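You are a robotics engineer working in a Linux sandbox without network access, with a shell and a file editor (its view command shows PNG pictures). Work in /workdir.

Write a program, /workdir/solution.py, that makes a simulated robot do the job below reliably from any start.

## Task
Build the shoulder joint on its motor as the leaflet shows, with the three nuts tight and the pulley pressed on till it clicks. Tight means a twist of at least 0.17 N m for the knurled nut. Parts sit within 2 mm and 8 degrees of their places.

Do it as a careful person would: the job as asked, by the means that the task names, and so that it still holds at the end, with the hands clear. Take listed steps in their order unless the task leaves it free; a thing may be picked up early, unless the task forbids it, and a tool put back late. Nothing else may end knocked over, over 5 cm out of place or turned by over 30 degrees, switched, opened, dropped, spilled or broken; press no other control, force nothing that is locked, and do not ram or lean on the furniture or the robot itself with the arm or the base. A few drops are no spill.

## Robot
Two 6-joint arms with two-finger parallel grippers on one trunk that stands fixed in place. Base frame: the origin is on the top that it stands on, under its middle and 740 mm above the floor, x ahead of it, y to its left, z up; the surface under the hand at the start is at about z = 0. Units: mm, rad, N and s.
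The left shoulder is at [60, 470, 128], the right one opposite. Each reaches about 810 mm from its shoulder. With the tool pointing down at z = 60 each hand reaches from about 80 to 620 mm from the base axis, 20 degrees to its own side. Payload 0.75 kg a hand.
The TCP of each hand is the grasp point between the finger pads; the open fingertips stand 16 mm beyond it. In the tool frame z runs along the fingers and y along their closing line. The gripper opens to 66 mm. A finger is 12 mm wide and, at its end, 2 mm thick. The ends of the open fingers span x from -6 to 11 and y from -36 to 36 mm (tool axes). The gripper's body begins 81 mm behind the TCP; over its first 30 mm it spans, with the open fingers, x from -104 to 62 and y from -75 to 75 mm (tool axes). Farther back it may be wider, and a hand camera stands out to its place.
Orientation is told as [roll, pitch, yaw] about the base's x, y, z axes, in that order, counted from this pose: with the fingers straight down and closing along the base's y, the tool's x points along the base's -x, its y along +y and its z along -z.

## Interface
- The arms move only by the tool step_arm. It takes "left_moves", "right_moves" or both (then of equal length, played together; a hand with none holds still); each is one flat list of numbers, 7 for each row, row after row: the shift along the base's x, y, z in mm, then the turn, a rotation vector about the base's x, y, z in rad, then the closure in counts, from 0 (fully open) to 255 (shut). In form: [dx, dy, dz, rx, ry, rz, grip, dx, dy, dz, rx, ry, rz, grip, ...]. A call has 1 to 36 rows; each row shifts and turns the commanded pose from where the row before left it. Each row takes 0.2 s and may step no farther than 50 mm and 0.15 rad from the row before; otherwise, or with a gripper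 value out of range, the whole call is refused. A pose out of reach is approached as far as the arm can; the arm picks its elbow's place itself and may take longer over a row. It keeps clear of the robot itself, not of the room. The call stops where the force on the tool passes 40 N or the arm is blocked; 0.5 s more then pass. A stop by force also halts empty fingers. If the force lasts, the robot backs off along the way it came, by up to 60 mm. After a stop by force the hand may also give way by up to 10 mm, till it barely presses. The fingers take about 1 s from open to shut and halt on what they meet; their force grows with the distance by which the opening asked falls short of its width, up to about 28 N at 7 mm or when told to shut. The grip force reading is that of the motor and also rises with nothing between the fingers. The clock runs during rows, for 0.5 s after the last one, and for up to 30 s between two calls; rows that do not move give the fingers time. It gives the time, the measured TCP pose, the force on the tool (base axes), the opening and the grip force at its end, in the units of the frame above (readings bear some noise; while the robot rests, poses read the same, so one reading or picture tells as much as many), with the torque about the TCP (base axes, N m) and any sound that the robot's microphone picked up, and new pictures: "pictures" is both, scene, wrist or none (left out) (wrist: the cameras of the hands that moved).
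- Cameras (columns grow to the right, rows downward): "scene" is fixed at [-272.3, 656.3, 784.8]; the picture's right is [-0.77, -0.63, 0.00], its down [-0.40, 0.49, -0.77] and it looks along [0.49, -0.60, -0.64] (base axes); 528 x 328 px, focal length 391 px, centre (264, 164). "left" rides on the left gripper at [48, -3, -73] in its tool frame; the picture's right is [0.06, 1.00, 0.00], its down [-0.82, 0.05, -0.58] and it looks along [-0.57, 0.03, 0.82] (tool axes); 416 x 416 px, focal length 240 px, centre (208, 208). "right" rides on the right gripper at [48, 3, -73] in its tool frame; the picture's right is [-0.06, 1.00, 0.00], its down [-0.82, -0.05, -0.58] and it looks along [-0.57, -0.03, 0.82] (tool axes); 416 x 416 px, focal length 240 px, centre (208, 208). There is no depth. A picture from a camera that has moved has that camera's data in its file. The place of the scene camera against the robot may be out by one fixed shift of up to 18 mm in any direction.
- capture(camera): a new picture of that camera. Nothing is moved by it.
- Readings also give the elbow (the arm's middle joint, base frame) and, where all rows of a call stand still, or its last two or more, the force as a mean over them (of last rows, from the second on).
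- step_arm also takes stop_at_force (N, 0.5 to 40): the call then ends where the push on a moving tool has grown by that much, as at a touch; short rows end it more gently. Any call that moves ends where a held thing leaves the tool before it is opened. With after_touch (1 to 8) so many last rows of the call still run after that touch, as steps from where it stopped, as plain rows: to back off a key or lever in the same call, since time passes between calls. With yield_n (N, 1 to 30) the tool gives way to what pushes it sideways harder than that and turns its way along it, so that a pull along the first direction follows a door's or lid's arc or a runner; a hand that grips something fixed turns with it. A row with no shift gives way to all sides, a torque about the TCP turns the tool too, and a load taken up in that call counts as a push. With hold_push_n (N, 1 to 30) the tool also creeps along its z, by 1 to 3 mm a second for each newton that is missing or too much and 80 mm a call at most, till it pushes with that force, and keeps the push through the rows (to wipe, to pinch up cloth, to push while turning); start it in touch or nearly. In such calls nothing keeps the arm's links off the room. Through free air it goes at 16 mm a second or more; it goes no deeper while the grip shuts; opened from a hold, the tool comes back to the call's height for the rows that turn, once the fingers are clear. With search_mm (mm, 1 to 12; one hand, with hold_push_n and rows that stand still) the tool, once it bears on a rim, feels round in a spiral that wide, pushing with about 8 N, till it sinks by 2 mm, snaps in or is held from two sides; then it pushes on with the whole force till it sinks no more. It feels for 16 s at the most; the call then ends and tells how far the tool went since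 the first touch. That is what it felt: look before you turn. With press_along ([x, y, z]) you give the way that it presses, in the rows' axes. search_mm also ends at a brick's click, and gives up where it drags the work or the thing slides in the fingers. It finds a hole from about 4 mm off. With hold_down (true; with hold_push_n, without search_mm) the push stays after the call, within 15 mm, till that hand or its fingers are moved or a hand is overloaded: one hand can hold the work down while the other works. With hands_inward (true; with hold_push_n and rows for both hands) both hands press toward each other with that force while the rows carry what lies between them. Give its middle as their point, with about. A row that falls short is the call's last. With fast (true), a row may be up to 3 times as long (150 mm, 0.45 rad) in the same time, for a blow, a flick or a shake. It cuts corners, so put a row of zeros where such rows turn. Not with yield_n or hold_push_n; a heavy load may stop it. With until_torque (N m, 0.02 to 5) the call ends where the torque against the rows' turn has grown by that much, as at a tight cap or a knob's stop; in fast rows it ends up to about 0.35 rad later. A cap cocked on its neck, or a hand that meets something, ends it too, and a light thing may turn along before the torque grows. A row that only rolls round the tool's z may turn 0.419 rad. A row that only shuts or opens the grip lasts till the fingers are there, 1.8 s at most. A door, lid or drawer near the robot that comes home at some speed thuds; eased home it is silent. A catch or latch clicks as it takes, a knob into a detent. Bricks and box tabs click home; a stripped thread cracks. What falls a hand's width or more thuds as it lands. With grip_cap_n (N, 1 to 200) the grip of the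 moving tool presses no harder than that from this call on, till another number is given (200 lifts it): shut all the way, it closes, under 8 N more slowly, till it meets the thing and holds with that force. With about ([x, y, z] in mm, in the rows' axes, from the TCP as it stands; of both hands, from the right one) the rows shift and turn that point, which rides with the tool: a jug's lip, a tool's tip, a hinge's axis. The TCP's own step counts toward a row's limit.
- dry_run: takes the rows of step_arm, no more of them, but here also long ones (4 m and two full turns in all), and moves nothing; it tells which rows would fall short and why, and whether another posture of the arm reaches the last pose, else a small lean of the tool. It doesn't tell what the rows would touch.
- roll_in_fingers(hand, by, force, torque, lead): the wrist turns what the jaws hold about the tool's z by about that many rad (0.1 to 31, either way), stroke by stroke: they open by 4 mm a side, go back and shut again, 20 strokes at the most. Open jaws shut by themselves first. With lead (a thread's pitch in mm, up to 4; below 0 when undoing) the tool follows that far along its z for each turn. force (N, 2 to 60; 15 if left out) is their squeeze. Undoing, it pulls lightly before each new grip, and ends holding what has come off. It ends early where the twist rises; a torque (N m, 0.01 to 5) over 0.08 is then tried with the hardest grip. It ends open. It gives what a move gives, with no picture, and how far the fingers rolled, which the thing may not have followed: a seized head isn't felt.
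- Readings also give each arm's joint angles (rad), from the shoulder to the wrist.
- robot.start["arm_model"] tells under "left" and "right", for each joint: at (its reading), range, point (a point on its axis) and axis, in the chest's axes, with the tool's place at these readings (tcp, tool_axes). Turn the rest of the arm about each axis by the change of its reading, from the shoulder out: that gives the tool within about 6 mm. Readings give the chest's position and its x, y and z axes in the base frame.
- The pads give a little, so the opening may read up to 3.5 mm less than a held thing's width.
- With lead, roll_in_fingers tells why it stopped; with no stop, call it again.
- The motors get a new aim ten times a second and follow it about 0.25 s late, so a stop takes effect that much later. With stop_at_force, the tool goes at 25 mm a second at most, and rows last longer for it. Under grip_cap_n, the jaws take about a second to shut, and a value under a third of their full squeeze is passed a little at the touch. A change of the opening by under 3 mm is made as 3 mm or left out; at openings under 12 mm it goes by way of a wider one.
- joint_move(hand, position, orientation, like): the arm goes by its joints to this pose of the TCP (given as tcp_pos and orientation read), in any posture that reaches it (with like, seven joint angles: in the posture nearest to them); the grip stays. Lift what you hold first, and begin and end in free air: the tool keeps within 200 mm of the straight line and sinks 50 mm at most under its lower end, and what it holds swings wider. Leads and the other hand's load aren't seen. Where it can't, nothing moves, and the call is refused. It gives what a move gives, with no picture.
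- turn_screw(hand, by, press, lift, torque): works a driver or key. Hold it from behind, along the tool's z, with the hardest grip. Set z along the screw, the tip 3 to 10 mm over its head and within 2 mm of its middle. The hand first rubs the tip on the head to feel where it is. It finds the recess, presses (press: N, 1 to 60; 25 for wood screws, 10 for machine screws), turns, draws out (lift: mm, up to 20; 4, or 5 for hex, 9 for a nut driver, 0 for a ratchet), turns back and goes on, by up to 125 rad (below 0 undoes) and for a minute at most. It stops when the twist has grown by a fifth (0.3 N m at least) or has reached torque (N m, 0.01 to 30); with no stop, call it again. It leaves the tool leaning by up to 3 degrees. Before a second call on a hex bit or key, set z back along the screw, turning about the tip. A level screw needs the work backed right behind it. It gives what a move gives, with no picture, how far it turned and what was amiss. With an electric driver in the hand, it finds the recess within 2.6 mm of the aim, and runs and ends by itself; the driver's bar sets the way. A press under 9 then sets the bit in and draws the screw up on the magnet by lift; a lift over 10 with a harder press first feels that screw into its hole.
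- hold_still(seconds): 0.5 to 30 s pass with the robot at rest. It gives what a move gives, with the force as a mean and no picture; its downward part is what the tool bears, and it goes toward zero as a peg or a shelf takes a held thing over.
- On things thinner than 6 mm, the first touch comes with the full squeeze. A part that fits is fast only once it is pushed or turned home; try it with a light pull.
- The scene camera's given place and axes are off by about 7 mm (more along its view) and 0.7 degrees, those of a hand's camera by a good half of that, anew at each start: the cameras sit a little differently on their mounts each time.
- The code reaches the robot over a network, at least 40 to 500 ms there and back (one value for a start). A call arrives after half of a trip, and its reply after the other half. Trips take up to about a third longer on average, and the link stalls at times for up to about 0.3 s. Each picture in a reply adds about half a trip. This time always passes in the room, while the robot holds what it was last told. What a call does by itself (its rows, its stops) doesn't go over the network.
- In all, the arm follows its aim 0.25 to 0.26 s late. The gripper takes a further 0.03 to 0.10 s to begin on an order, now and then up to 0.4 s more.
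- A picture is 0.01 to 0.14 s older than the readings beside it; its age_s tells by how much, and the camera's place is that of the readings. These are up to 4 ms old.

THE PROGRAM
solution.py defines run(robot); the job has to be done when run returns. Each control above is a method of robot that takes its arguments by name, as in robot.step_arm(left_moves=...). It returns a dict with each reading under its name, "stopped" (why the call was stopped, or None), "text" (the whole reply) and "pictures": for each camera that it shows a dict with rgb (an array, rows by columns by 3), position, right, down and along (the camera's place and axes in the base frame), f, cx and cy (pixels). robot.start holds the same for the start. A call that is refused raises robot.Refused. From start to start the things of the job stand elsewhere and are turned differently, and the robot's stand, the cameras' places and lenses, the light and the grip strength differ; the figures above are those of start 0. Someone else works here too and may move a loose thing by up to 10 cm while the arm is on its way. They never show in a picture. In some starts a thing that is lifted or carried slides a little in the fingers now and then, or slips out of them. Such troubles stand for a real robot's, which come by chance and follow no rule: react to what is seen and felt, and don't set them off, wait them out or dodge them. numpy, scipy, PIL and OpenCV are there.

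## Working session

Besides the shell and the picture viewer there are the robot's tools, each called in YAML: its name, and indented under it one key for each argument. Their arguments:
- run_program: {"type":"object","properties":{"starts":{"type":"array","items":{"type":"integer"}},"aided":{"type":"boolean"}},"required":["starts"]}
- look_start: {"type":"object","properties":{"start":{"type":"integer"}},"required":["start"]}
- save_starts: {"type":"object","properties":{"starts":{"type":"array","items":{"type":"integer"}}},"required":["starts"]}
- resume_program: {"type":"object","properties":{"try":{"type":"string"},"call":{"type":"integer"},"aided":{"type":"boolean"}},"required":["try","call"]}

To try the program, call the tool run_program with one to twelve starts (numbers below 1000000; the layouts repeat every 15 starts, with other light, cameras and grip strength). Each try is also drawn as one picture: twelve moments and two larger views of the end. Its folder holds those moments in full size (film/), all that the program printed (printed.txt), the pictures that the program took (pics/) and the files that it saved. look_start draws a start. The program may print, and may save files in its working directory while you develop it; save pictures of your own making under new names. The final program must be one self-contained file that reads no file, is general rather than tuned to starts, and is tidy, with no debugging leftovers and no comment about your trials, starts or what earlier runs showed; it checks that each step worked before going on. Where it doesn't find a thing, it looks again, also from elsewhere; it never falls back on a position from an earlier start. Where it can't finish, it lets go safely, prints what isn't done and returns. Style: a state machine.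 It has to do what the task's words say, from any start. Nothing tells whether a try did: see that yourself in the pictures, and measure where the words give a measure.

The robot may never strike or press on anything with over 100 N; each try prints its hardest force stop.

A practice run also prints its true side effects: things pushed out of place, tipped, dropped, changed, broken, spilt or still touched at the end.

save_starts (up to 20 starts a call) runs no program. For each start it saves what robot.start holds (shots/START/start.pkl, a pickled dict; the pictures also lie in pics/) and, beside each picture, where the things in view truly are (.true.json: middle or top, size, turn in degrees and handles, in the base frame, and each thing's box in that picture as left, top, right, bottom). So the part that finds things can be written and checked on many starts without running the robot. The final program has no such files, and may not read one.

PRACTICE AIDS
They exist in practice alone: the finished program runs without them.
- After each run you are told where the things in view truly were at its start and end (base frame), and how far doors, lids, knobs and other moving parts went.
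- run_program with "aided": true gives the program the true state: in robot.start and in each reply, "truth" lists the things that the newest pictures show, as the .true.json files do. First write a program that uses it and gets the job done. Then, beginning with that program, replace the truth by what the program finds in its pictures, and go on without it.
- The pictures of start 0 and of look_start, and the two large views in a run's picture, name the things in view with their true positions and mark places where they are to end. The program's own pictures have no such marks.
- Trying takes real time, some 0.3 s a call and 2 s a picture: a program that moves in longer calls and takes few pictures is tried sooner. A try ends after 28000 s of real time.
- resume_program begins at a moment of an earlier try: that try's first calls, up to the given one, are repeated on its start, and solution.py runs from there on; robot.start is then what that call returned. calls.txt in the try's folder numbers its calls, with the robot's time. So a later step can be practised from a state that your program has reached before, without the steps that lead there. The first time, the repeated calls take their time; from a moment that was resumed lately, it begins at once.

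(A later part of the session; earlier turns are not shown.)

```bash
cd /workdir; ls; ls dev dev/src; wc -l dev/src/*; cat dev/src/10_geom.py dev/src/20_vision.py
```

```text
dev
pics
runs
shots
solution.py
start0
tmp
dev:
_cfg.py
a1.py
a10.py
a11.py
a12.py
a13.py
a14.py
a15.py
a2.py
a3.py
a4.py
a5.py
a6.py
a7.py
a8.py
a9.py
build.sh
cal.py
devhooks.py
e1.py
e10.py
e2.py
e3.py
e4.py
e5.py
e6.py
e7.py
e8.py
e9.py
f1.py
f2.py
f3.py
f4.py
f5.py
f6.py
f7.py
f8.py
kin.py
ld.py
lib.py
mont.py
pf.py
plot.py
res.py
src
t1.py
t10.py
t11.py
t12.py
t2.py
t3.py
t4.py
t5.py
t6.py
t7.py
t8.py
t9.py
v.py
vis0.py
x1.py
xlib.py

dev/src:
10_geom.py
20_vision.py
30_models.py
40_arm.py
50_calib.py
60_find.py
70_plan.py
80_job.py
   93 dev/src/10_geom.py
  227 dev/src/20_vision.py
  167 dev/src/30_models.py
  220 dev/src/40_arm.py
   87 dev/src/50_calib.py
   58 dev/src/60_find.py
   48 dev/src/70_plan.py
  266 dev/src/80_job.py
 1166 total
"""Builds the cycloidal shoulder joint on its motor, guided by the two wrist cameras."""
import cv2
import numpy as np
from scipy.spatial.transform import Rotation

PI = np.pi
norm = np.linalg.norm


class Trouble(Exception):
    """A step did not have the effect it should have."""


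# ---------------------------------------------------------------- geometry (mm, rad; poses are 4 x 4)

DOWN = np.diag([-1., 1., -1.])


def rot(v):
    return cv2.Rodrigues(np.array(v, float))[0]


def rotvec(R):
    return Rotation.from_matrix(R).as_rotvec()


def frame(at=(0, 0, 0), R=None):
    T = np.eye(4)
    T[:3, 3] = at
    if R is not None:
        T[:3, :3] = R
    return T


def inv(T):
    return frame(-T[:3, :3].T @ T[:3, 3], T[:3, :3].T)


def app(T, P):
    return np.asarray(P, float) @ T[:3, :3].T + T[:3, 3]


def bump(x):
    return frame(x[:3], rot(x[3:]))


def diff(T):
    return np.r_[T[:3, 3], rotvec(T[:3, :3])]


def upright(at, yaw=0.):
    return frame(at, rot([0, 0, yaw]))


def hanging(at, heading, pitch=0.):
    """Pose of a tool with its fingers down and its camera looking along the heading."""
    return frame(at, rot([0, 0, heading]) @ rot([0, pitch, 0]) @ DOWN)


def raised(T, dz):
    return frame((0, 0, dz)) @ T


def yaw_of(T):
    return np.arctan2(-T[0, 1], T[1, 1])


def tilt_of(T):
    return np.arccos(min(1., abs(T[2, 2])))


def bearing(v):
    return np.arctan2(v[1], v[0])


def polar(r, angle, z=0.):
    return np.array([r * np.cos(angle), r * np.sin(angle), z])


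def wrap(angle, period=2 * PI):
    return (angle + period / 2) % period - period / 2


def gap_xy(a, b):
    return norm(a[:2, 3] - b[:2, 3])


def least_squares(residual, x, rounds=6):
    for _ in range(rounds):
        r = residual(x)
        A = np.array([residual(x + 1e-5 * e) - r for e in np.eye(len(x))]).T / 1e-5
        x = x - np.linalg.lstsq(A, r, rcond=None)[0]
    return x


# ---------------------------------------------------------------- fitting models to the edges in a picture

class Shape:
    """Edges of a thing in its own frame, and upright cylinders that hide what lies behind them."""

    def __init__(self):
        self.points = np.zeros((0, 3))
        self.along = np.zeros((0, 3))
        self.solids = []
        self.sides = []

    def curve(self, points, along):
        self.points = np.vstack([self.points, points])
        self.along = np.vstack([self.along, along / norm(along, axis=1)[:, None]])
        return self

    def ring(self, r, z, x=0., y=0., start=0., end=2 * PI):
        n = max(3, int((end - start) * round(r + .01) / .8))
        a = start + (np.arange(n) + .5) / n * (end - start)
        return self.curve(np.c_[x + r * np.cos(a), y + r * np.sin(a), z + 0 * a], np.c_[-np.sin(a), np.cos(a), 0 * a])

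    def line(self, a, b, n):
        a, b = np.array(a, float), np.array(b, float)
        return self.curve(a + np.linspace(.1, .9, n)[:, None] * (b - a), np.tile(b - a, (n, 1)))

    def solid(self, r, z0, z1, x=0., y=0.):
        self.solids.append((x, y, r, z0, z1))
        return self

    def post(self, r, z0, z1, x=0., y=0.):
        self.sides.append((x, y, r, z0, z1))
        return self.solid(r, z0, z1, x, y)

    def add(self, other, T, edges=True):
        def moved(cylinders):
            return [(*app(T, (x, y, 0))[:2], r, z0 + T[2, 3], z1 + T[2, 3]) for x, y, r, z0, z1 in cylinders]
        self.solids += moved(other.solids)
        if edges:
            self.sides += moved(other.sides)
            self.curve(app(T, other.points), other.along @ T[:3, :3].T)
        return self

    def hides(self, points, eye, grow=0.):
        if not self.solids:
            return np.zeros(len(points), bool)
        x, y, r, z0, z1 = np.array(self.solids).T
        d = eye - points
        ta = (z0 + .05 - grow - points[:, 2:]) / (d[:, 2:] + 1e-9)
        tb = (z1 - .05 + grow - points[:, 2:]) / (d[:, 2:] + 1e-9)
        lo, hi = np.maximum(np.minimum(ta, tb), 0), np.minimum(np.maximum(ta, tb), 1)
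        ox, oy = points[:, :1] - x, points[:, 1:2] - y
        t = np.clip(-(ox * d[:, :1] + oy * d[:, 1:2]) / ((d[:, :2] ** 2).sum(1)[:, None] + 1e-9), lo, hi)
        return ((lo < hi) & (np.hypot(ox + t * d[:, :1], oy + t * d[:, 1:2]) < r - .05 + grow)).any(1)

    def distance(self, points):
        """How near these points come to the cylinders; below 0 if one is inside."""
        x, y, r, z0, z1 = np.array(self.solids).T
        out = np.hypot(points[:, :1] - x, points[:, 1:2] - y) - r
        over = np.maximum(points[:, 2:] - z1, z0 - points[:, 2:])
        return np.maximum(out, over).min()

    def all_edges(self, eye):
        points, along = [self.points], [self.along]
        for x, y, r, z0, z1 in self.sides:
            d = np.hypot(eye[0] - x, eye[1] - y)
            if d > 1.3 * r:
                z = np.linspace(z0 + .5, z1 - .5, int(round(z1 - z0) * d / norm(eye) / .8) + 1)
                for side in (-1, 1):
                    a = np.arctan2(eye[1] - y, eye[0] - x) + side * np.arccos(r / d)
                    points.append(np.c_[x + r * np.cos(a) + 0 * z, y + r * np.sin(a) + 0 * z, z])
                    along.append(np.tile([0., 0., -side], (len(z), 1)))
        return np.vstack(points), np.vstack(along)


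class Fit:
    """A pose found in a picture: how well the edges agree (0 to 1) and how firmly they fix it."""

    def __init__(self, pose, score=0., count=0, firmness=None):
        self.pose, self.score, self.count, self.firmness = pose, score, count, firmness


class Picture:
    def __init__(self, shot, pose):
        self.pose = pose
        self.f = shot['f']
        self.centre = np.array([shot['cx'], shot['cy']]) - .5
        self.image = cv2.GaussianBlur(np.asarray(shot['rgb']).astype(np.float32), (0, 0), .5)
        grey = self.image.mean(2)
        self.noise = max(.35, 1.5 * np.median(abs(np.diff(grey, axis=1))))
        pale = (np.ptp(self.image, axis=2) < .25 * grey) & (grey > np.percentile(grey, 40))
        self.white = np.median(self.image[pale], axis=0) if pale.any() else np.full(3, grey.mean() + 1)
        self.hidden = np.zeros(grey.shape, np.uint8)
        self.in_front = []

    def project(self, points):
        q = app(inv(self.pose), points)
        return q[..., :2] / np.maximum(q[..., 2:], 1) * self.f + self.centre

    def sample(self, uv):
        uv = uv.astype(np.float32)
        return cv2.remap(self.image, uv[..., 0], uv[..., 1], cv2.INTER_LINEAR, borderMode=cv2.BORDER_REPLICATE)

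    def hide(self, points):
        hull = cv2.convexHull(np.round(self.project(points)).astype(np.int32))
        cv2.fillConvexPoly(self.hidden, hull, 1)
        cv2.polylines(self.hidden, [hull], True, 1, 6)

    def shows(self, points):
        uv = self.project(points)
        size = np.array(self.hidden.shape[::-1])
        ij = np.clip(np.round(uv), 0, size - 1).astype(int)
        ok = (uv > 3).all(1) & (uv < size - 4).all(1) & (self.hidden[ij[:, 1], ij[:, 0]] == 0)
        for shape, T in self.in_front:
            ok &= ~shape.hides(app(inv(T), points), app(inv(T), self.pose[:3, 3]), 1.)
        return ok

    def outline(self, shape, T):
        """The visible edge points of a shape, their pixels and their normals in the picture."""
        eye = app(inv(T), self.pose[:3, 3])
        points, along = shape.all_edges(eye)
        ok = self.shows(app(T, points))
        ok[ok] = ~shape.hides(points[ok], eye)
        points, along = points[ok], along[ok]
        uv = self.project(app(T, points))
        t = self.project(app(T, points + .01 * along)) - uv
        t /= norm(t, axis=1)[:, None] + 1e-12
        return points, uv, np.c_[t[:, 1], -t[:, 0]]

    def nearest_edges(self, uv, normal, reach):
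        """How far along each normal the likeliest edge lies, and how clear it is."""
        k = int(np.ceil(4.4 * reach)) + 3
        s = np.arange(-k, k + 1) * .5
        across = uv[:, None] + s[:, None] * normal[:, None]
        side = (normal[:, ::-1] * [-1, 1])[:, None]
        profile = (self.sample(across - side) + self.sample(across) + self.sample(across + side)) / 3
        slope = norm(profile[:, 2:] - profile[:, :-2], axis=2) / 1.73
        a, b, c = slope[:, :-2], slope[:, 1:-1], slope[:, 2:]
        peak = (b >= a) & (b > c)
        offset = np.where(peak, s[2:-2] + .25 * (a - c) / np.minimum(a - 2 * b + c, -1e-6), 0)
        clear = peak * b ** 2 / (b ** 2 + (5 * self.noise) ** 2)
        best = (clear * b ** .3 * np.exp(-.5 * (offset / reach) ** 2)).argmax(1)
        return offset[np.arange(len(uv)), best], clear[np.arange(len(uv)), best]

    def leverage(self, T, points, normal):
        """Pixels that each edge point moves along its normal for a small change of the pose."""
        seen = inv(self.pose) @ T
        q = app(seen, points)
        g = self.f * np.c_[normal / q[:, 2:], -(normal * q[:, :2]).sum(1) / q[:, 2] ** 2] @ seen[:3, :3]
        return np.c_[g, np.cross(points, g)]

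    def fit(self, shape, T, spread, prior=None, reaches=(3, 2, 1.5, 1, 1, .8)):
        """Refines pose T; spread tells how far each of its six parts may stray from the prior."""
        prior = T if prior is None else prior
        hold = np.diag(np.asarray(spread, float) ** -2)
        for reach in reaches:
            points, uv, normal = self.outline(shape, T)
            if len(points) < 12:
                return Fit(T)
            offset, clear = self.nearest_edges(uv, normal, reach)
            A = self.leverage(T, points, normal)
            strayed, x = diff(inv(prior) @ T), np.zeros(6)
            for _ in range(4):
                weight = clear / (1 + ((offset - A @ x) / (.5 * reach)) ** 2) ** 2
                firmness = A.T @ (A * weight[:, None])
                x = np.linalg.solve(firmness + hold, A.T @ (weight * offset) - hold @ strayed)
            T = T @ bump(x)
        return Fit(T, float((clear * np.exp(-((offset - A @ x) / .85) ** 2)).mean()), len(points), firmness)

    def slide(self, shape, T, reach):
        """Shifts pose T across the picture, by up to reach pixels, to where its outline matches best."""
        points, uv, normal = self.outline(shape, T)
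        if len(points) < 12:
            return T
        soft = cv2.GaussianBlur(self.image, (0, 0), .7)
        gx, gy = cv2.Sobel(soft, -1, 1, 0) / 8, cv2.Sobel(soft, -1, 0, 1) / 8
        votes = np.zeros((2 * reach + 1,) * 2, np.float32)
        sector = np.round(np.arctan2(normal[:, 1], normal[:, 0]) / (PI / 8)).astype(int) % 8
        for k in set(sector):
            c, s = float(np.cos(k * PI / 8)), float(np.sin(k * PI / 8))
            edge = np.maximum(norm(gx * c + gy * s, axis=2) - norm(gy * c - gx * s, axis=2), 0)
            edge = (edge / (edge + 4 * self.noise) * (self.hidden == 0)).astype(np.float32)
            edge = np.pad(cv2.GaussianBlur(edge, (0, 0), 1), reach)
            for u, v in np.round(uv[sector == k]).astype(int):
                votes += edge[v:v + 2 * reach + 1, u:u + 2 * reach + 1]
        v, u = np.unravel_index(votes.argmax(), votes.shape)
        depth = app(inv(self.pose) @ T, points)[:, 2].mean()
        return frame(self.pose[:3, :2] @ [u - reach, v - reach] * depth / self.f) @ T


class Plan:
    """A picture redrawn as seen from straight above, true to scale at one height."""

    def __init__(self, picture, z, middle, half, cell=1.):
        self.z, self.cell = z, cell
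        self.corner = np.array(middle[:2]) - half
        steps = np.arange(0, 2 * half, cell)
        x, y = np.meshgrid(self.corner[0] + steps, self.corner[1] + steps)
        points = np.dstack([x, y, z + 0 * x])
        self.image = picture.sample(picture.project(points))
        self.valid = picture.shows(points.reshape(-1, 3)).reshape(x.shape).astype(np.float32)
        gx, gy = cv2.Sobel(self.image, -1, 1, 0) / 8, cv2.Sobel(self.image, -1, 0, 1) / 8
        cos2, sin2 = (gx * gx - gy * gy).sum(2), (2 * gx * gy).sum(2)
        damp = self.valid / (np.hypot(cos2, sin2) + 3 * (2 * picture.noise) ** 2)
        self.cos2, self.sin2 = cos2 * damp, sin2 * damp

    def kernel(self, inner, outer):
        steps = np.arange(-int(outer / self.cell) - 1, int(outer / self.cell) + 2) * self.cell
        x, y = np.meshgrid(steps, steps)
        r = np.hypot(x, y)
        k = np.clip(np.minimum(r - inner, outer - r) / self.cell + .5, 0, 1)
        return k / k.sum(), np.arctan2(y, x)

    def roundness(self, r):
        """For each cell, how much of a circle of radius r round it is an edge."""
        k, angle = self.kernel(r - self.cell, r + self.cell)
        return cv2.filter2D(self.cos2, -1, k * np.cos(2 * angle)) + cv2.filter2D(self.sin2, -1, k * np.sin(2 * angle))

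    def colour(self, inner, outer):
        return cv2.filter2D(self.image, -1, self.kernel(inner, outer)[0])

    def peaks(self, score, least, apart):
        size = 2 * int(apart / self.cell) + 1
        rows, cols = np.nonzero((score >= cv2.dilate(score, np.ones((size, size)))) & (score > least))
        found = [(float(score[i, j]), np.r_[self.corner + np.array([j, i]) * self.cell, self.z]) for i, j in zip(rows, cols)]
        return sorted(found, key=lambda item: -item[0])
```

```bash
cd /workdir/dev; cat src/30_models.py src/40_arm.py
```

```text
# ---------------------------------------------------------------- the things

PLATE = 43.6
PINS = [polar(35, k * PI / 3) for k in range(6)]
STUDS = [polar(58, k * 2 * PI / 3) for k in range(3)]


def motor_shape():
    """Origin in the middle of the plate's top; the triangle and the shaft's flat face -y."""
    shape = Shape().ring(67.52, -.29)
    mark = [(0, -46.3, .37), (-5.85, -61.9, .37), (5.85, -61.9, .37)]
    for k in range(3):
        shape.line(mark[k], mark[k - 1], 16)
    for x, y, _ in PINS:
        shape.post(2.9, 0, 20.8, x, y).ring(2.9, 0, x, y).ring(1.75, 21.92, x, y)
    for x, y, _ in STUDS:
        shape.post(2.9, 0, 40.4, x, y).ring(2.9, 0, x, y).ring(2., 41.35, x, y)
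    return shape.solid(4.5, 0, 26)


def finger_corners(gap, side, height):
    """The cross-section of a finger, so high above its tip, in the tool frame."""
    inner, outer = side * (gap / 2 + .1 * height), side * (gap / 2 + 1.55 + .457 * height)
    far, near, z = -1.08 - .36 * height, 8.88 + .192 * height, 16 - height
    return np.array([[far, inner, z], [near, inner, z], [near, outer, z], [far, outer, z]])


def finger_shape(gap):
    shape = Shape()
    for side in (-1, 1):
        tip = finger_corners(gap, side, 0)
        shape.line(tip[0], tip[1], 20)
        shape.line(tip[0], finger_corners(gap, side, 42)[0], 50)
        shape.line(tip[2], finger_corners(gap, side, 27)[2], 40)
    return shape


def rim_points(corners, n):
    return np.vstack([np.linspace(a, b, n, endpoint=False) for a, b in zip(corners, np.roll(corners, -1, 0))])


def tool_points(gap):
    """Points on the outside of the fingers, the hand camera and the gripper's body."""
    fingers = [rim_points(finger_corners(gap, side, h), 5) for side in (-1, 1) for h in (*range(0, 44, 3), 55, 70)]
    camera = [(x, y, -64) for x in (38, 50, 62) for y in (-14, 0, 14)]
    body = [rim_points([(far, -30, z), (far, 30, z), (-35, 82, z), (35, 82, z), (62, 30, z), (62, -30, z), (35, -82, z), (-35, -82, z)], 4)
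            for far, z in ((-70, -81), (-110, -108), (-125, -140))]
    return np.vstack(fingers + [camera] + body)


def pole_shape():
    """The post of the head camera, which stands between the arms and leans back."""
    shape = Shape().solid(50, 0, 60).solid(42, 60, 105)
    for z in range(105, 400, 25):
        shape.solid(24, z, z + 25, -.31 * (z - 68))
    return shape


def tube_shape(r, height, bore):
    return Shape().post(r, 0, height).ring(r, 0).ring(r, height).ring(bore, height)


def cam_shape(throw):
    """Origin on the bore's axis; the bore's flat and the white mark face -y."""
    flat = np.arccos(2.9 / 4.2)
    shape = Shape().post(9.47, 0, 8.5, throw).ring(9.47, 0, throw).ring(9.47, 8.5, throw)
    shape.ring(4.2, 8.5, start=flat - PI / 2, end=1.5 * PI - flat)
    for side in (-1, 1):
        shape.line((side * 3, -2.9, 8.5), (side * 1.4, -2.9, 8.5), 2)
        shape.line((side * 1.1, -3.6, 8.7), (side * 1.1, -8.7, 8.7), 10)
    return shape


def disc_shape(holes):
    """A valley faces +x; the first of the five holes lies at the given angle."""
    t = np.arange(220) * 2 * PI / 220
    along = 1j * (35 * np.exp(1j * t) - 15 * np.exp(6j * t))
    rim = 35 * np.exp(1j * t) - 2.5 * np.exp(6j * t) + 6.76j * along / abs(along)
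    shape = Shape().curve(np.c_[rim.real, rim.imag, 9 + 0 * t], np.c_[along.real, along.imag, 0 * t])
    for k in range(5):
        shape.ring(5.2, 9, *polar(18.05, holes + k * 2 * PI / 5)[:2])
        shape.solid(9, 0, 9, *polar(20.5, (2 * k + 1) * PI / 5)[:2])
    return shape.ring(9.6, 9).solid(25, 0, 9)


def hub_pins():
    """One of the five pins under the hub's flange lies on +x."""
    shape = Shape().solid(22.9, 20, 24)
    for k in range(5):
        shape.post(2.55, .5, 20, *polar(18, k * 2 * PI / 5)[:2])
    return shape


def hub_shape():
    shape = Shape().post(22.9, 20, 24).ring(22.9, 20).ring(22.9, 24)
    shape.post(10.9, 24, 44).ring(10.9, 24).ring(10, 45).solid(10, 44, 45)
    return shape.post(5.87, 45, 53).ring(5.87, 45).ring(4.87, 54).solid(4.87, 53, 54)


def cover_shape():
    """One of the three arms lies on +x."""
    shape = Shape().post(17.9, 5, 17).ring(17.9, 17).ring(17.9, 5).ring(11.3, 17).solid(29.8, 0, 5)
    arm = Shape().ring(3.4, 5, 58).solid(8.9, 0, 5, 58)
    for z in (0, 5):
        arm.ring(8.9, z, 58, 0, -1.3, 1.3).ring(29.8, z, start=.55, end=2 * PI / 3 - .55)
        arm.line((26, 14.07, z), (58, 8.9, z), 25).line((26, -14.07, z), (58, -8.9, z), 25)
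    for x in range(32, 56, 5):
        arm.solid(8.8 + (58 - x) * .16, 0, 5, x)
    for k in range(3):
        shape.add(arm, upright((0, 0, 0), k * 2 * PI / 3))
    return shape


class Kind:
    """A kind of part. Its origin is the lowest point of its axis."""

    def __init__(self, name, hand, shape, hues, level, rings, paint, width, bite, rest=0., period=0., throw=0., grips=None):
        self.name, self.hand, self.shape = name, hand, shape
        self.hues = hues                    # range of its hue in degrees, or None if it is grey
        self.level, self.rings = level, rings   # height and radii of the circles by which it is spotted
        self.paint = paint                  # radii between which its colour shows at that height
        self.width, self.bite = width, bite     # where it is gripped: its width, and the fingertips' height
        self.rest = rest                    # its height where it lies ready
        self.period = period                # the turn after which it is the same again; 0 if it is round
        self.middle = np.array([throw, 0, 0])
        self.grips = grips                  # (heading, x, y) of its good grips, if not all are good
        self.height = max(solid[4] for solid in shape.solids)


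ORANGE, BLUE = (11, 34), (190, 250)
LOBE_GRIPS = [(k * 2 * PI / 5 + side * PI / 2, *polar(-2.2, k * 2 * PI / 5)[:2]) for k in range(5) for side in (-1, 1)]
ORANGE_CAM = Kind('orange cam', 'left', cam_shape(2.5), ORANGE, 8.5, [9.5], (6, 8.5), 19, 2.5, period=2 * PI, throw=2.5)
BLUE_CAM = Kind('blue cam', 'left', cam_shape(-2.5), BLUE, 8.5, [9.5], (6, 8.5), 19, 2.5, period=2 * PI, throw=-2.5)
ROLLER = Kind('roller', 'left', tube_shape(6.4, 21, 3.25), (30, 65), 21, [6.4, 3.25], (4, 5.7), 13, 8, rest=8)
SLEEVE = Kind('sleeve', 'left', tube_shape(6.95, 29, 3.3), None, 29, [6.95, 3.3], (4, 6), 14, 15, rest=8)
WASHER = Kind('washer', 'left', tube_shape(13.6, 2.5, 4.4), None, 2.5, [13.6, 4.4], (6, 12), 27, -2.5, rest=16)
NUT = Kind('nut', 'left', tube_shape(12.5, 13, 3), None, 13, [12.5, 3], (5, 11), 25, 3.5)
ORANGE_DISC = Kind('orange disc', 'right', disc_shape(0), ORANGE, 9, [9.6], (11, 13), 57, 3.5, period=2 * PI / 5, grips=LOBE_GRIPS)
BLUE_DISC = Kind('blue disc', 'right', disc_shape(PI / 5), BLUE, 9, [9.6], (11, 13), 57, 3.5, period=2 * PI / 5, grips=LOBE_GRIPS)
HUB = Kind('hub', 'right', hub_shape(), None, 24, [22.9], (13, 21), 22, 28, period=2 * PI / 5)
COVER = Kind('cover', 'right', cover_shape(), (-15, 12), 17, [17.9, 11.3], (12.5, 16), 36, 8, period=2 * PI / 3)
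PULLEY = Kind('pulley', 'right', Shape().post(20.05, 0, 13).ring(20.05, 0).ring(20.05, 13), (90, 170), 13, [20], (0, 17), 40, 3)
KINDS = [ORANGE_CAM, BLUE_CAM, ROLLER, SLEEVE, WASHER, NUT, ORANGE_DISC, BLUE_DISC, HUB, COVER, PULLEY]


class Step:
    """A part, its seat on the motor, and the points its origin has to pass where it meets something."""

    def __init__(self, kind, seat, *gates, turn=0., above=0.):
        self.kind, self.seat = kind, upright(seat, turn)
        self.gates = [np.array([seat[0], seat[1], 0.]) + gate for gate in gates]
        self.above = above      # it is let go so far above its seat, where the fingers have no room to follow


STEPS = [Step(ORANGE_CAM, (0, 0, 0), (0, -.6, 26), (0, 0, 21))]
STEPS += [Step(ROLLER, pin, (0, 0, 22)) for pin in PINS]
STEPS += [Step(ORANGE_DISC, (2.5, 0, 0), (0, 0, 21), above=4),
          Step(WASHER, (0, 0, 9), (0, 0, 26), (0, 0, 21), above=4.5),
          Step(BLUE_CAM, (0, 0, 12), (0, -.6, 26), (0, 0, 21)),
          Step(BLUE_DISC, (-2.5, 0, 12), (0, 0, 21), turn=PI),
          Step(HUB, (0, 0, 1), (-1.5, 0, 21), (0, 0, 9))]
STEPS += [Step(SLEEVE, stud, (0, 0, 41.4)) for stud in STUDS]
STEPS += [Step(COVER, (0, 0, 29), (0, 0, 46))]
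STEPS += [Step(NUT, stud + (0, 0, 34), (0, 0, 41.4)) for stud in STUDS]
STEPS += [Step(PULLEY, (0, 0, 46), (0, 0, 55))]


# ---------------------------------------------------------------- an arm

JOINTS = [0, 1, 3, 4, 5, 6]
FINE = [1, 3, 4, 5]
REACH = 603.
WALL = -562.    # the right elbow has to stay on this side of the wall


class Arm:
    """Moves one tool to true poses: corrects the joints' zero errors and leads their friction."""

    def __init__(self, robot, hand):
        self.robot, self.hand = robot, hand
        start = robot.start
        model, chest = start['arm_model'][hand], np.round(start['chest position'])
        self.q0 = np.array(model['at'])[JOINTS]
        self.pivots = np.array(model['point'])[JOINTS] + chest
        self.axes = np.array([a / norm(a) for a in np.array(model['axis'])[JOINTS]])
        self.tool0 = frame(model['tcp'] + chest, Rotation.from_matrix(np.transpose(model['tool_axes'])).as_matrix())
        self.shoulder = self.pivots[1]
        self.wrist = app(inv(self.tool0), self.pivots[4])
        self.zero = np.zeros(6)
        self.trim = np.zeros((2, 6))
        self.counts = 0
        self.take(start)
        shot = start['pictures'][hand]
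        axes = Rotation.from_matrix(np.transpose([shot['right'], shot['down'], shot['along']])).as_matrix()
        self.mount = self.given_mount = inv(self.reading) @ frame(shot['position'], axes)
        self.aim = self.reading
        self.motor, self.stock = None, []

    def chain(self, q):
        """The tool's pose at these joint angles, and its Jacobian."""
        T, pivots, axes = np.eye(4), [], []
        for pivot, axis, angle in zip(self.pivots, self.axes, q - self.q0):
            pivots.append(app(T, pivot))
            axes.append(T[:3, :3] @ axis)
            R = rot(axis * angle)
            T = T @ frame(pivot - R @ pivot, R)
        T, self.elbow = T @ self.tool0, pivots[2]
        return T, np.vstack([np.cross(axes, T[:3, 3] - pivots).T, np.transpose(axes)])

    def solve(self, T, q):
        for _ in range(40):
            now, jacobian = self.chain(q)
            step = np.linalg.solve(jacobian, np.r_[T[:3, 3] - now[:3, 3], rotvec(T[:3, :3] @ now[:3, :3].T)])
            q = q + step * min(1, .25 / (abs(step).max() + 1e-12))
            if abs(step).max() < 1e-4:
                return q
        raise Trouble('a pose is out of reach')

    def take(self, reply):
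        def value(name):
            return np.array(reply[f'{self.hand}_{name}'], float)
        self.reply = reply
        self.reading = frame(value('tcp_pos'), Rotation.from_euler('xyz', value('orientation')).as_matrix() @ DOWN)
        self.q = value('joint angles')[JOINTS]
        if self.q[2] > .3:
            self.q = self.solve(self.reading, self.q)
        self.gap = float(value('finger_gap'))

    @property
    def pose(self):
        return self.chain(self.q + self.zero)[0]

    def spare(self, T):
        """How much farther than to pose T the arm could stretch."""
        return REACH - norm(app(T, self.wrist) - self.shoulder)

    def heading(self, at):
        return bearing(np.asarray(at)[:2] - self.shoulder[:2])

    def joints(self, T, q=None):
        """The joint readings at which the tool truly has pose T."""
        if q is None:
            heading = self.heading(T[:3, 3])
            q = np.array([heading * self.axes[0, 2], 0, 1.6, 0, 1.5, wrap(heading - yaw_of(T))])
        return self.solve(T, q + self.zero) - self.zero

    def off_wall(self, T, q):
        """Joint readings for pose T, leaning the tool outward if the elbow would otherwise meet the wall."""
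        axis = polar(.01, self.heading(T[:3, 3]) + PI / 2)
        for k in range(60):
            q = self.joints(frame(T[:3, 3], rot(k * axis) @ T[:3, :3]), q)
            if self.elbow[1] > WALL:
                return q
        raise Trouble('a pose is too near the wall')

    def lead(self, q, way):
        """The aim that takes each joint to q going the given way (1 or -1), or that leaves it there (0)."""
        reach = norm((app(self.chain(q)[0], self.wrist) - self.shoulder)[:2])
        sag = np.array([0, 6.7 - .057 * reach, -9, 0, 0, 0]) / 1000 + self.trim[0]
        friction = np.array([4.5, .7 + .026 * reach, 9, 3, 3, 5]) / 1000 + self.trim[1]
        return self.chain(q + sag + way * friction)[0]

    def learn(self, goal, way, gain):
        short = abs(way) * np.clip(goal - self.q, -.005, .005)
        self.trim += [gain * short, .4 * gain * short * way]

    def between(self, A, B, ease):
        """Poses from A to B, swinging round the shoulder and slowing down towards the end."""
        def split(T):
            v, heading = T[:3, 3] - self.shoulder, self.heading(T[:3, 3])
            lean = rotvec(rot([0, 0, -yaw_of(T)]) @ T[:3, :3] @ DOWN)
            return np.r_[heading, norm(v[:2]), v[2], wrap(yaw_of(T) - heading), lean]
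        a, b = split(A), split(B)
        d = b - a
        length = max(norm([d[0] * max(a[1], b[1]), d[1], d[2]]), 280 * norm(np.r_[d[0] + d[3], d[4:]]), 280 * abs(d[3]), 1e-6)
        marks, step = [0.], 1.5 if ease else 20.
        while marks[-1] + 1.3 * step < length:
            marks.append(marks[-1] + step)
            step = min(2.2 * step, 30., max(8., .7 * (length - marks[-1])))
        for mark in marks[::-1]:
            c = b - d * mark / length
            yield frame(self.shoulder + polar(c[1], c[0], c[2]), rot([0, 0, c[0] + c[3]]) @ rot(c[4:]) @ DOWN)

    def rows(self, aims):
        rows, last = [], self.aim
        for aim in aims:
            shift, turn = aim[:3, 3] - last[:3, 3], rotvec(aim[:3, :3] @ last[:3, :3].T)
            n = int(max(norm(shift) / 49, norm(turn) / .145)) + 1
            rows += [[*(shift / n), *(turn / n), self.counts]] * n
            last = aim
        return rows

    def send(self, aims, look=False, **options):
        rows, self.aim = self.rows(aims), aims[-1]
        while rows:
            batch, rows = rows[:36], rows[36:]
            if look and not rows:
                options['pictures'] = 'wrist'
            self.take(self.robot.step_arm(**{self.hand + '_moves': np.ravel(batch).tolist()}, **options))
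            if self.reply['stopped'] or 'out of reach' in self.reply['text']:
                self.aim = self.reading
                raise Trouble(f"the {self.hand} arm stopped short ({self.reply['stopped'] or 'out of reach'})")

    def plan(self, poses):
        """The aims for a way through these poses, the joints at its end and the way each last moved."""
        q, last, aims, way = self.q, self.pose, [], np.zeros(6)
        for k, pose in enumerate(poses):
            for T in self.between(last, pose, k == len(poses) - 1):
                new = self.off_wall(T, q)
                moving = abs(new - q) > 4e-4
                way, q = np.where(moving, np.sign(new - q), way), np.where(moving, new, q)
                aims.append(self.lead(q, way))
            last = pose
        return aims, q, way

    def reaches(self, *poses):
        try:
            aims = self.plan(poses)[0]
        except Trouble:
            return False
        rows, last = [], self.aim
        for aim in aims[::-(len(aims) // 12 + 1)][::-1]:
            rows += [*(aim[:3, 3] - last[:3, 3]), *rotvec(aim[:3, :3] @ last[:3, :3].T), self.counts]
            last = aim
        return 'short' not in self.robot.dry_run(**{self.hand + '_moves': [float(v) for v in rows]})['text']

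    def move(self, *poses, look=False, free=True, **options):
        """Goes through the poses; in free air it learns the friction from where it ends."""
        aims, q, way = self.plan(poses)
        self.send(aims + aims[-1:], look, **options)
        if free:
            self.learn(q, way, .25)

    def nudge(self, offsets, **options):
        """Moves single joints by these offsets from where they are, while friction holds the others."""
        aims, last, way = [], np.zeros(6), np.zeros(6)
        for offset in offsets:
            way = np.where(offset == last, way, np.sign(offset - last))
            aims.append(self.lead(self.q + offset, way))
            last = offset
        self.send(aims + aims[-1:], **options)

    def miss(self, pose, point=(0, 0, 16)):
        return app(pose, point) - app(self.pose, point)

    def fine_steps(self, point):
        """Joint steps that shift a point of the tool by 1 mm along x, y and z and turn it about z.

        They use only the shoulder's lift and the wrist, which have the least friction."""
        now, jacobian = self.chain(self.q + self.zero)
        shift = jacobian[:3] + np.cross(jacobian[3:].T, now[:3, :3] @ point).T
        steps = np.zeros((6, 4))
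        steps[FINE] = np.linalg.inv(np.vstack([shift, jacobian[5]])[:, FINE])
        return steps

    def settle(self, pose, point, within, turn=1.):
        """Brings a point of the tool to its place, and the tool's turn with it."""
        for _ in range(12):
            miss = np.r_[self.miss(pose, point), rotvec(pose[:3, :3] @ self.pose[:3, :3].T)[2]]
            if norm(miss[:2]) < within and abs(miss[2]) < .8 and abs(miss[3]) < turn:
                break
            step = self.fine_steps(point) @ (miss * [1, 1, abs(miss[2]) > .6, abs(miss[3]) > .6 * turn])
            step *= abs(step) > [1, 4e-4, 1, 2e-3 * within, 2e-3 * within, .5 * turn]
            goal = self.q + step
            self.nudge([step])
            self.learn(goal, np.sign(step), .25)

    def grip(self, gap, **options):
        self.counts = float(np.clip((66.5 - gap) / .26, 0, 255))
        self.send([self.aim], **options)

    def picture(self, masked=True):
        if self.hand not in self.reply.get('pictures', {}):
            self.send([self.aim], look=True)
        tool = self.pose
        picture = Picture(self.reply['pictures'][self.hand], tool @ self.mount)
        for side in (-1, 1) * masked:
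            picture.hide(app(tool, np.vstack([finger_corners(self.gap, side, h) for h in (0, 74)])))
        return picture

    def viewpoint(self, at, distance, roll=0., pitch=0., row=-35.):
        """The tool pose whose camera has this point so far away, so many pixels below its middle."""
        T = hanging((0, 0, 0), self.heading(at) + roll, pitch)
        ray = np.array([0, row / 240, 1])
        return frame(at - app(T @ self.mount, ray / norm(ray) * distance)) @ T
```

```bash
cd /workdir/dev; cat src/50_calib.py src/60_find.py src/70_plan.py
```

```text
# ---------------------------------------------------------------- calibration on the fingers and the motor

def find_mount(arm):
    """Finds where the camera sits from the outline of the fingers at several openings."""
    poses, weights = [], []
    for gap in (16, 40, 66):
        arm.grip(gap)
        arm.send([arm.aim], look=True)
        picture, shape = arm.picture(masked=False), finger_shape(arm.gap)
        fits = []
        for depth in (-5, 0, 5):
            T = picture.slide(shape, frame(picture.pose[:3, 2] * depth) @ arm.pose, 30)
            fits.append(picture.fit(shape, T, (6, 6, 6, .004, .004, .004), arm.pose, (6, 4, 3, 2, 1.5, 1, 1)))
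        fit = max(fits, key=lambda f: f.score)
        if fit.score > .4:
            poses.append(inv(fit.pose) @ picture.pose)
            weights.append(fit.firmness)
    return list(zip(poses, weights))


def find_motor(picture, near, rough):
    """Looks for the motor's rim round a point, then fits its pins, studs and triangle."""
    plan = Plan(picture, PLATE, near, 260 if rough else 190, 2.)
    score = np.max([plan.roundness(r) for r in (62, 64.7, 67.5, 70.3, 73)], 0)
    shape, best = motor_shape(), Fit(None)
    spread = (20, 20, 20, .08, .08, 1)
    for _, at in plan.peaks(score, .2, 30)[:2]:
        fits = [picture.fit(shape, upright(at, yaw), spread, reaches=(5, 4, 3, 2, 1.5, 1)) for yaw in np.arange(15) * 2 * PI / 45]
        T = max(fits, key=lambda f: f.score).pose
        fits = [picture.fit(shape, T @ upright((0, 0, 0), k * PI / 3), spread) for k in range(6)]
        best = max(fits + [best], key=lambda f: f.score)
    return best


def root(firmness, floor):
    """Square root of an information matrix, trusted no further than floor."""
    spread = np.linalg.inv(firmness + 1e-9 * np.eye(6)) + np.diag(np.square(floor))
    return np.linalg.inv(np.linalg.cholesky(spread))


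def adjust(arm, mounts, views):
    """Solves for the joints' zero errors, the camera's mount and the motor's pose."""
    mounts = [(T, root(firmness, [.15] * 3 + [.004] * 3)) for T, firmness in mounts]
    views = [(q, seen, root(firmness, [.2] * 3 + [.001] * 3)) for q, seen, firmness in views]
    first = arm.chain(views[0][0])[0] @ arm.mount @ views[0][1]
    spread = np.r_[.015, .015, .015, .05, .05, .05, 5, 5, 5, .008, .008, .008]

    def residual(x):
        mount, motor = arm.given_mount @ bump(x[6:12]), upright((x[12], x[13], PLATE), x[14])
        parts = [x[:12] / spread] + [w @ diff(T @ inv(mount)) for T, w in mounts]
        parts += [w @ diff(inv(arm.chain(q + x[:6])[0] @ mount @ seen) @ motor) for q, seen, w in views]
        return np.concatenate(parts)
    x = least_squares(residual, np.r_[np.zeros(12), first[:2, 3], yaw_of(first)])
    arm.zero, arm.mount = x[:6], arm.given_mount @ bump(x[6:12])
    return upright((x[12], x[13], PLATE), x[14])


def calibrate(arm):
    """Measures the arm's errors, and where the motor is, from several views of the motor."""
    mounts = find_mount(arm)
    if not mounts:
        raise Trouble(f'the {arm.hand} camera does not show the fingers')
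    arm.mount = mounts[-1][0]
    for x, y in ((190, 0), (190, 90), (190, -90), (270, 0)):
        near = np.array([x, y, PLATE])
        arm.move(arm.viewpoint(near, 260, row=-70), look=True)
        picture = arm.picture()
        fit = find_motor(picture, near, True)
        if fit.score > .5:
            break
    else:
        raise Trouble('the motor was not found')
    views = [(arm.q, inv(picture.pose) @ fit.pose, fit.firmness)]
    arm.motor, shape = adjust(arm, mounts, views), motor_shape()
    for distance, roll, pitch in ((190, 0, 0), (180, 1.2, 0), (170, 0, -.3), (180, -1.2, 0), (175, 0, .15)):
        view = arm.viewpoint(arm.motor[:3, 3], distance, roll, pitch, -55)
        if arm.spare(view) > 5:
            arm.move(view, look=True)
            picture = arm.picture()
            fit = picture.fit(shape, picture.slide(shape, arm.motor, 25), (8, 8, 8, .03, .03, .05), arm.motor)
            if fit.score > .45:
                views.append((arm.q, inv(picture.pose) @ fit.pose, fit.firmness))
                arm.motor = adjust(arm, mounts, views)
    if len(views) < 3:
        raise Trouble(f'the {arm.hand} camera got too few clear views of the motor')


# ---------------------------------------------------------------- finding loose parts

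def coloured(kind, rgb, white):
    """Which of these colours a part of this kind can have."""
    hue, saturation, value = np.moveaxis(cv2.cvtColor((rgb / white).astype(np.float32), cv2.COLOR_RGB2HSV), -1, 0)
    if kind.hues is None:
        return (saturation < .25) & ((value < .7) if kind is SLEEVE else (value > .5))
    low, high = kind.hues
    return ((hue - low) % 360 < high - low) & (saturation > .3)


def fit_standing(picture, kind, at):
    """Fits a part that stands with its middle near this point, however it is turned."""
    spread = (4, 4, .7, .003, .003, .5)
    turns = np.arange(0, kind.period, 4 / abs(kind.shape.points[:, :2]).max()) if kind.period and kind is not HUB else [0]
    fits = []
    for turn in turns:
        T = upright((at[0], at[1], kind.rest), turn) @ frame(-kind.middle)
        fits.append(picture.fit(kind.shape, T, spread, reaches=(3, 2, 1.5)))
    T = max(fits, key=lambda fit: fit.score).pose
    return picture.fit(kind.shape, T, spread, upright((*T[:2, 3], kind.rest), yaw_of(T)), (1.5, 1, .8))


def spot(picture, kind, near, half):
    """The parts of one kind that stand within half of a point, as far as this picture shows them."""
    plan = Plan(picture, kind.rest + kind.level, near, half + 30, .8)
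    score = np.mean([plan.roundness(r) for r in kind.rings], 0) * coloured(kind, plan.colour(*kind.paint), picture.white)
    fits = [fit_standing(picture, kind, at) for _, at in plan.peaks(score, .65, 12)[:8]]
    return [fit for fit in fits if fit.score > .6]


class Sighting:
    def __init__(self, kind, fit):
        self.kind, self.pose, self.score = kind, fit.pose, fit.score
        self.at = app(fit.pose, kind.middle)


def take_stock(arm, picture, kinds, near, half):
    """Notes the loose parts of these kinds that a picture shows, and forgets those that are gone."""
    seen = sorted((Sighting(kind, fit) for kind in kinds for fit in spot(picture, kind, near, half)), key=lambda s: -s.score)
    fresh = []
    for item in seen:
        if gap_xy(item.pose, arm.motor) > 72 and all(norm((item.at - other.at)[:2]) > 12 for other in fresh):
            fresh.append(item)
    arm.stock = fresh + [old for old in arm.stock if all(norm((old.at - new.at)[:2]) > 12 for new in fresh)]
    return fresh


def pin_turn(picture, hub):
    """Turns the hub's pose to where the picture shows its pins; None if it does not show them clearly."""
    pins = hub_pins()
    fits = [picture.fit(pins, upright(hub[:3, 3], turn), (.05, .05, .05, .001, .001, .05), reaches=(1.5, 1, .8))
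            for turn in np.arange(24) * HUB.period / 24]
    best = max(fits, key=lambda fit: fit.score)
    rival = max(fit.score for fit in fits if abs(wrap(yaw_of(fit.pose) - yaw_of(best.pose), HUB.period)) > .17)
    return yaw_of(best.pose), best.score - rival


# ---------------------------------------------------------------- choosing grips and ways

PAD_MIDDLE = 3.9


def in_hand(kind, heading, x, y, lean):
    """The part's pose in the tool frame, for a grip round (x, y) with the tool so turned and leaning."""
    tool = hanging((x, y, kind.bite + 6 * abs(lean)), heading, lean) @ frame((-PAD_MIDDLE, 0, -16))
    return inv(tool)


def twins(kind, pose, step=PI / 18):
    """All the poses in which a part is the same as in this one."""
    return [pose @ upright((0, 0, 0), turn) for turn in np.arange(0, 2 * PI - .01, kind.period or step)]


def awkwardness(arm, T, gap, obstacles):
    """How much speaks against a pose of the tool; 100 or more rules it out."""
    roll = abs(wrap(yaw_of(T) - arm.heading(T[:3, 3])))
    if roll > 2.6 or arm.spare(raised(T, 45)) < 0:
        return np.inf
    points = app(T, tool_points(gap))
    room = obstacles.distance(points)
    pole = pole_shape().distance(points)
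    leaflet = (points[:, 0] - .55 * points[:, 2]).max() - 300
    wrist = app(T, arm.wrist)
    cost = 4 * roll ** 2 + 4 * max(0, 5 - room) ** 2 + .1 * max(0, 30 - pole) ** 2 + .01 * max(0, leaflet) ** 2
    cost += .02 * max(0, 25 - arm.spare(raised(T, 45))) ** 2
    if norm((wrist - arm.shoulder)[:2]) < 200:
        arm.joints(raised(T, 8))
        cost += 100 * (arm.elbow[1] < WALL) + 4 * roll ** 2
    return cost


def route(arm, goal, height):
    """Poses that lead to the goal at no less than this height, well clear of the pole."""
    start = arm.pose
    if gap_xy(start, goal) < 25 and abs(wrap(yaw_of(start) - yaw_of(goal))) < .3:
        return [goal]
    poses = [raised(T, max(0, height - T[2, 3])) for T in (start, goal)]
    pole, points = pole_shape(), tool_points(66)[::2]
    ends = min(pole.distance(app(T, points)) for T in poses)
    if min(pole.distance(app(T, points)) for T in arm.between(*poses, False)) < min(25, ends - 3):
        at = np.array([200, .3 * arm.shoulder[1], max(T[2, 3] for T in poses)])
        poses.insert(1, hanging(at, arm.heading(at)))
    return poses + [goal]
```

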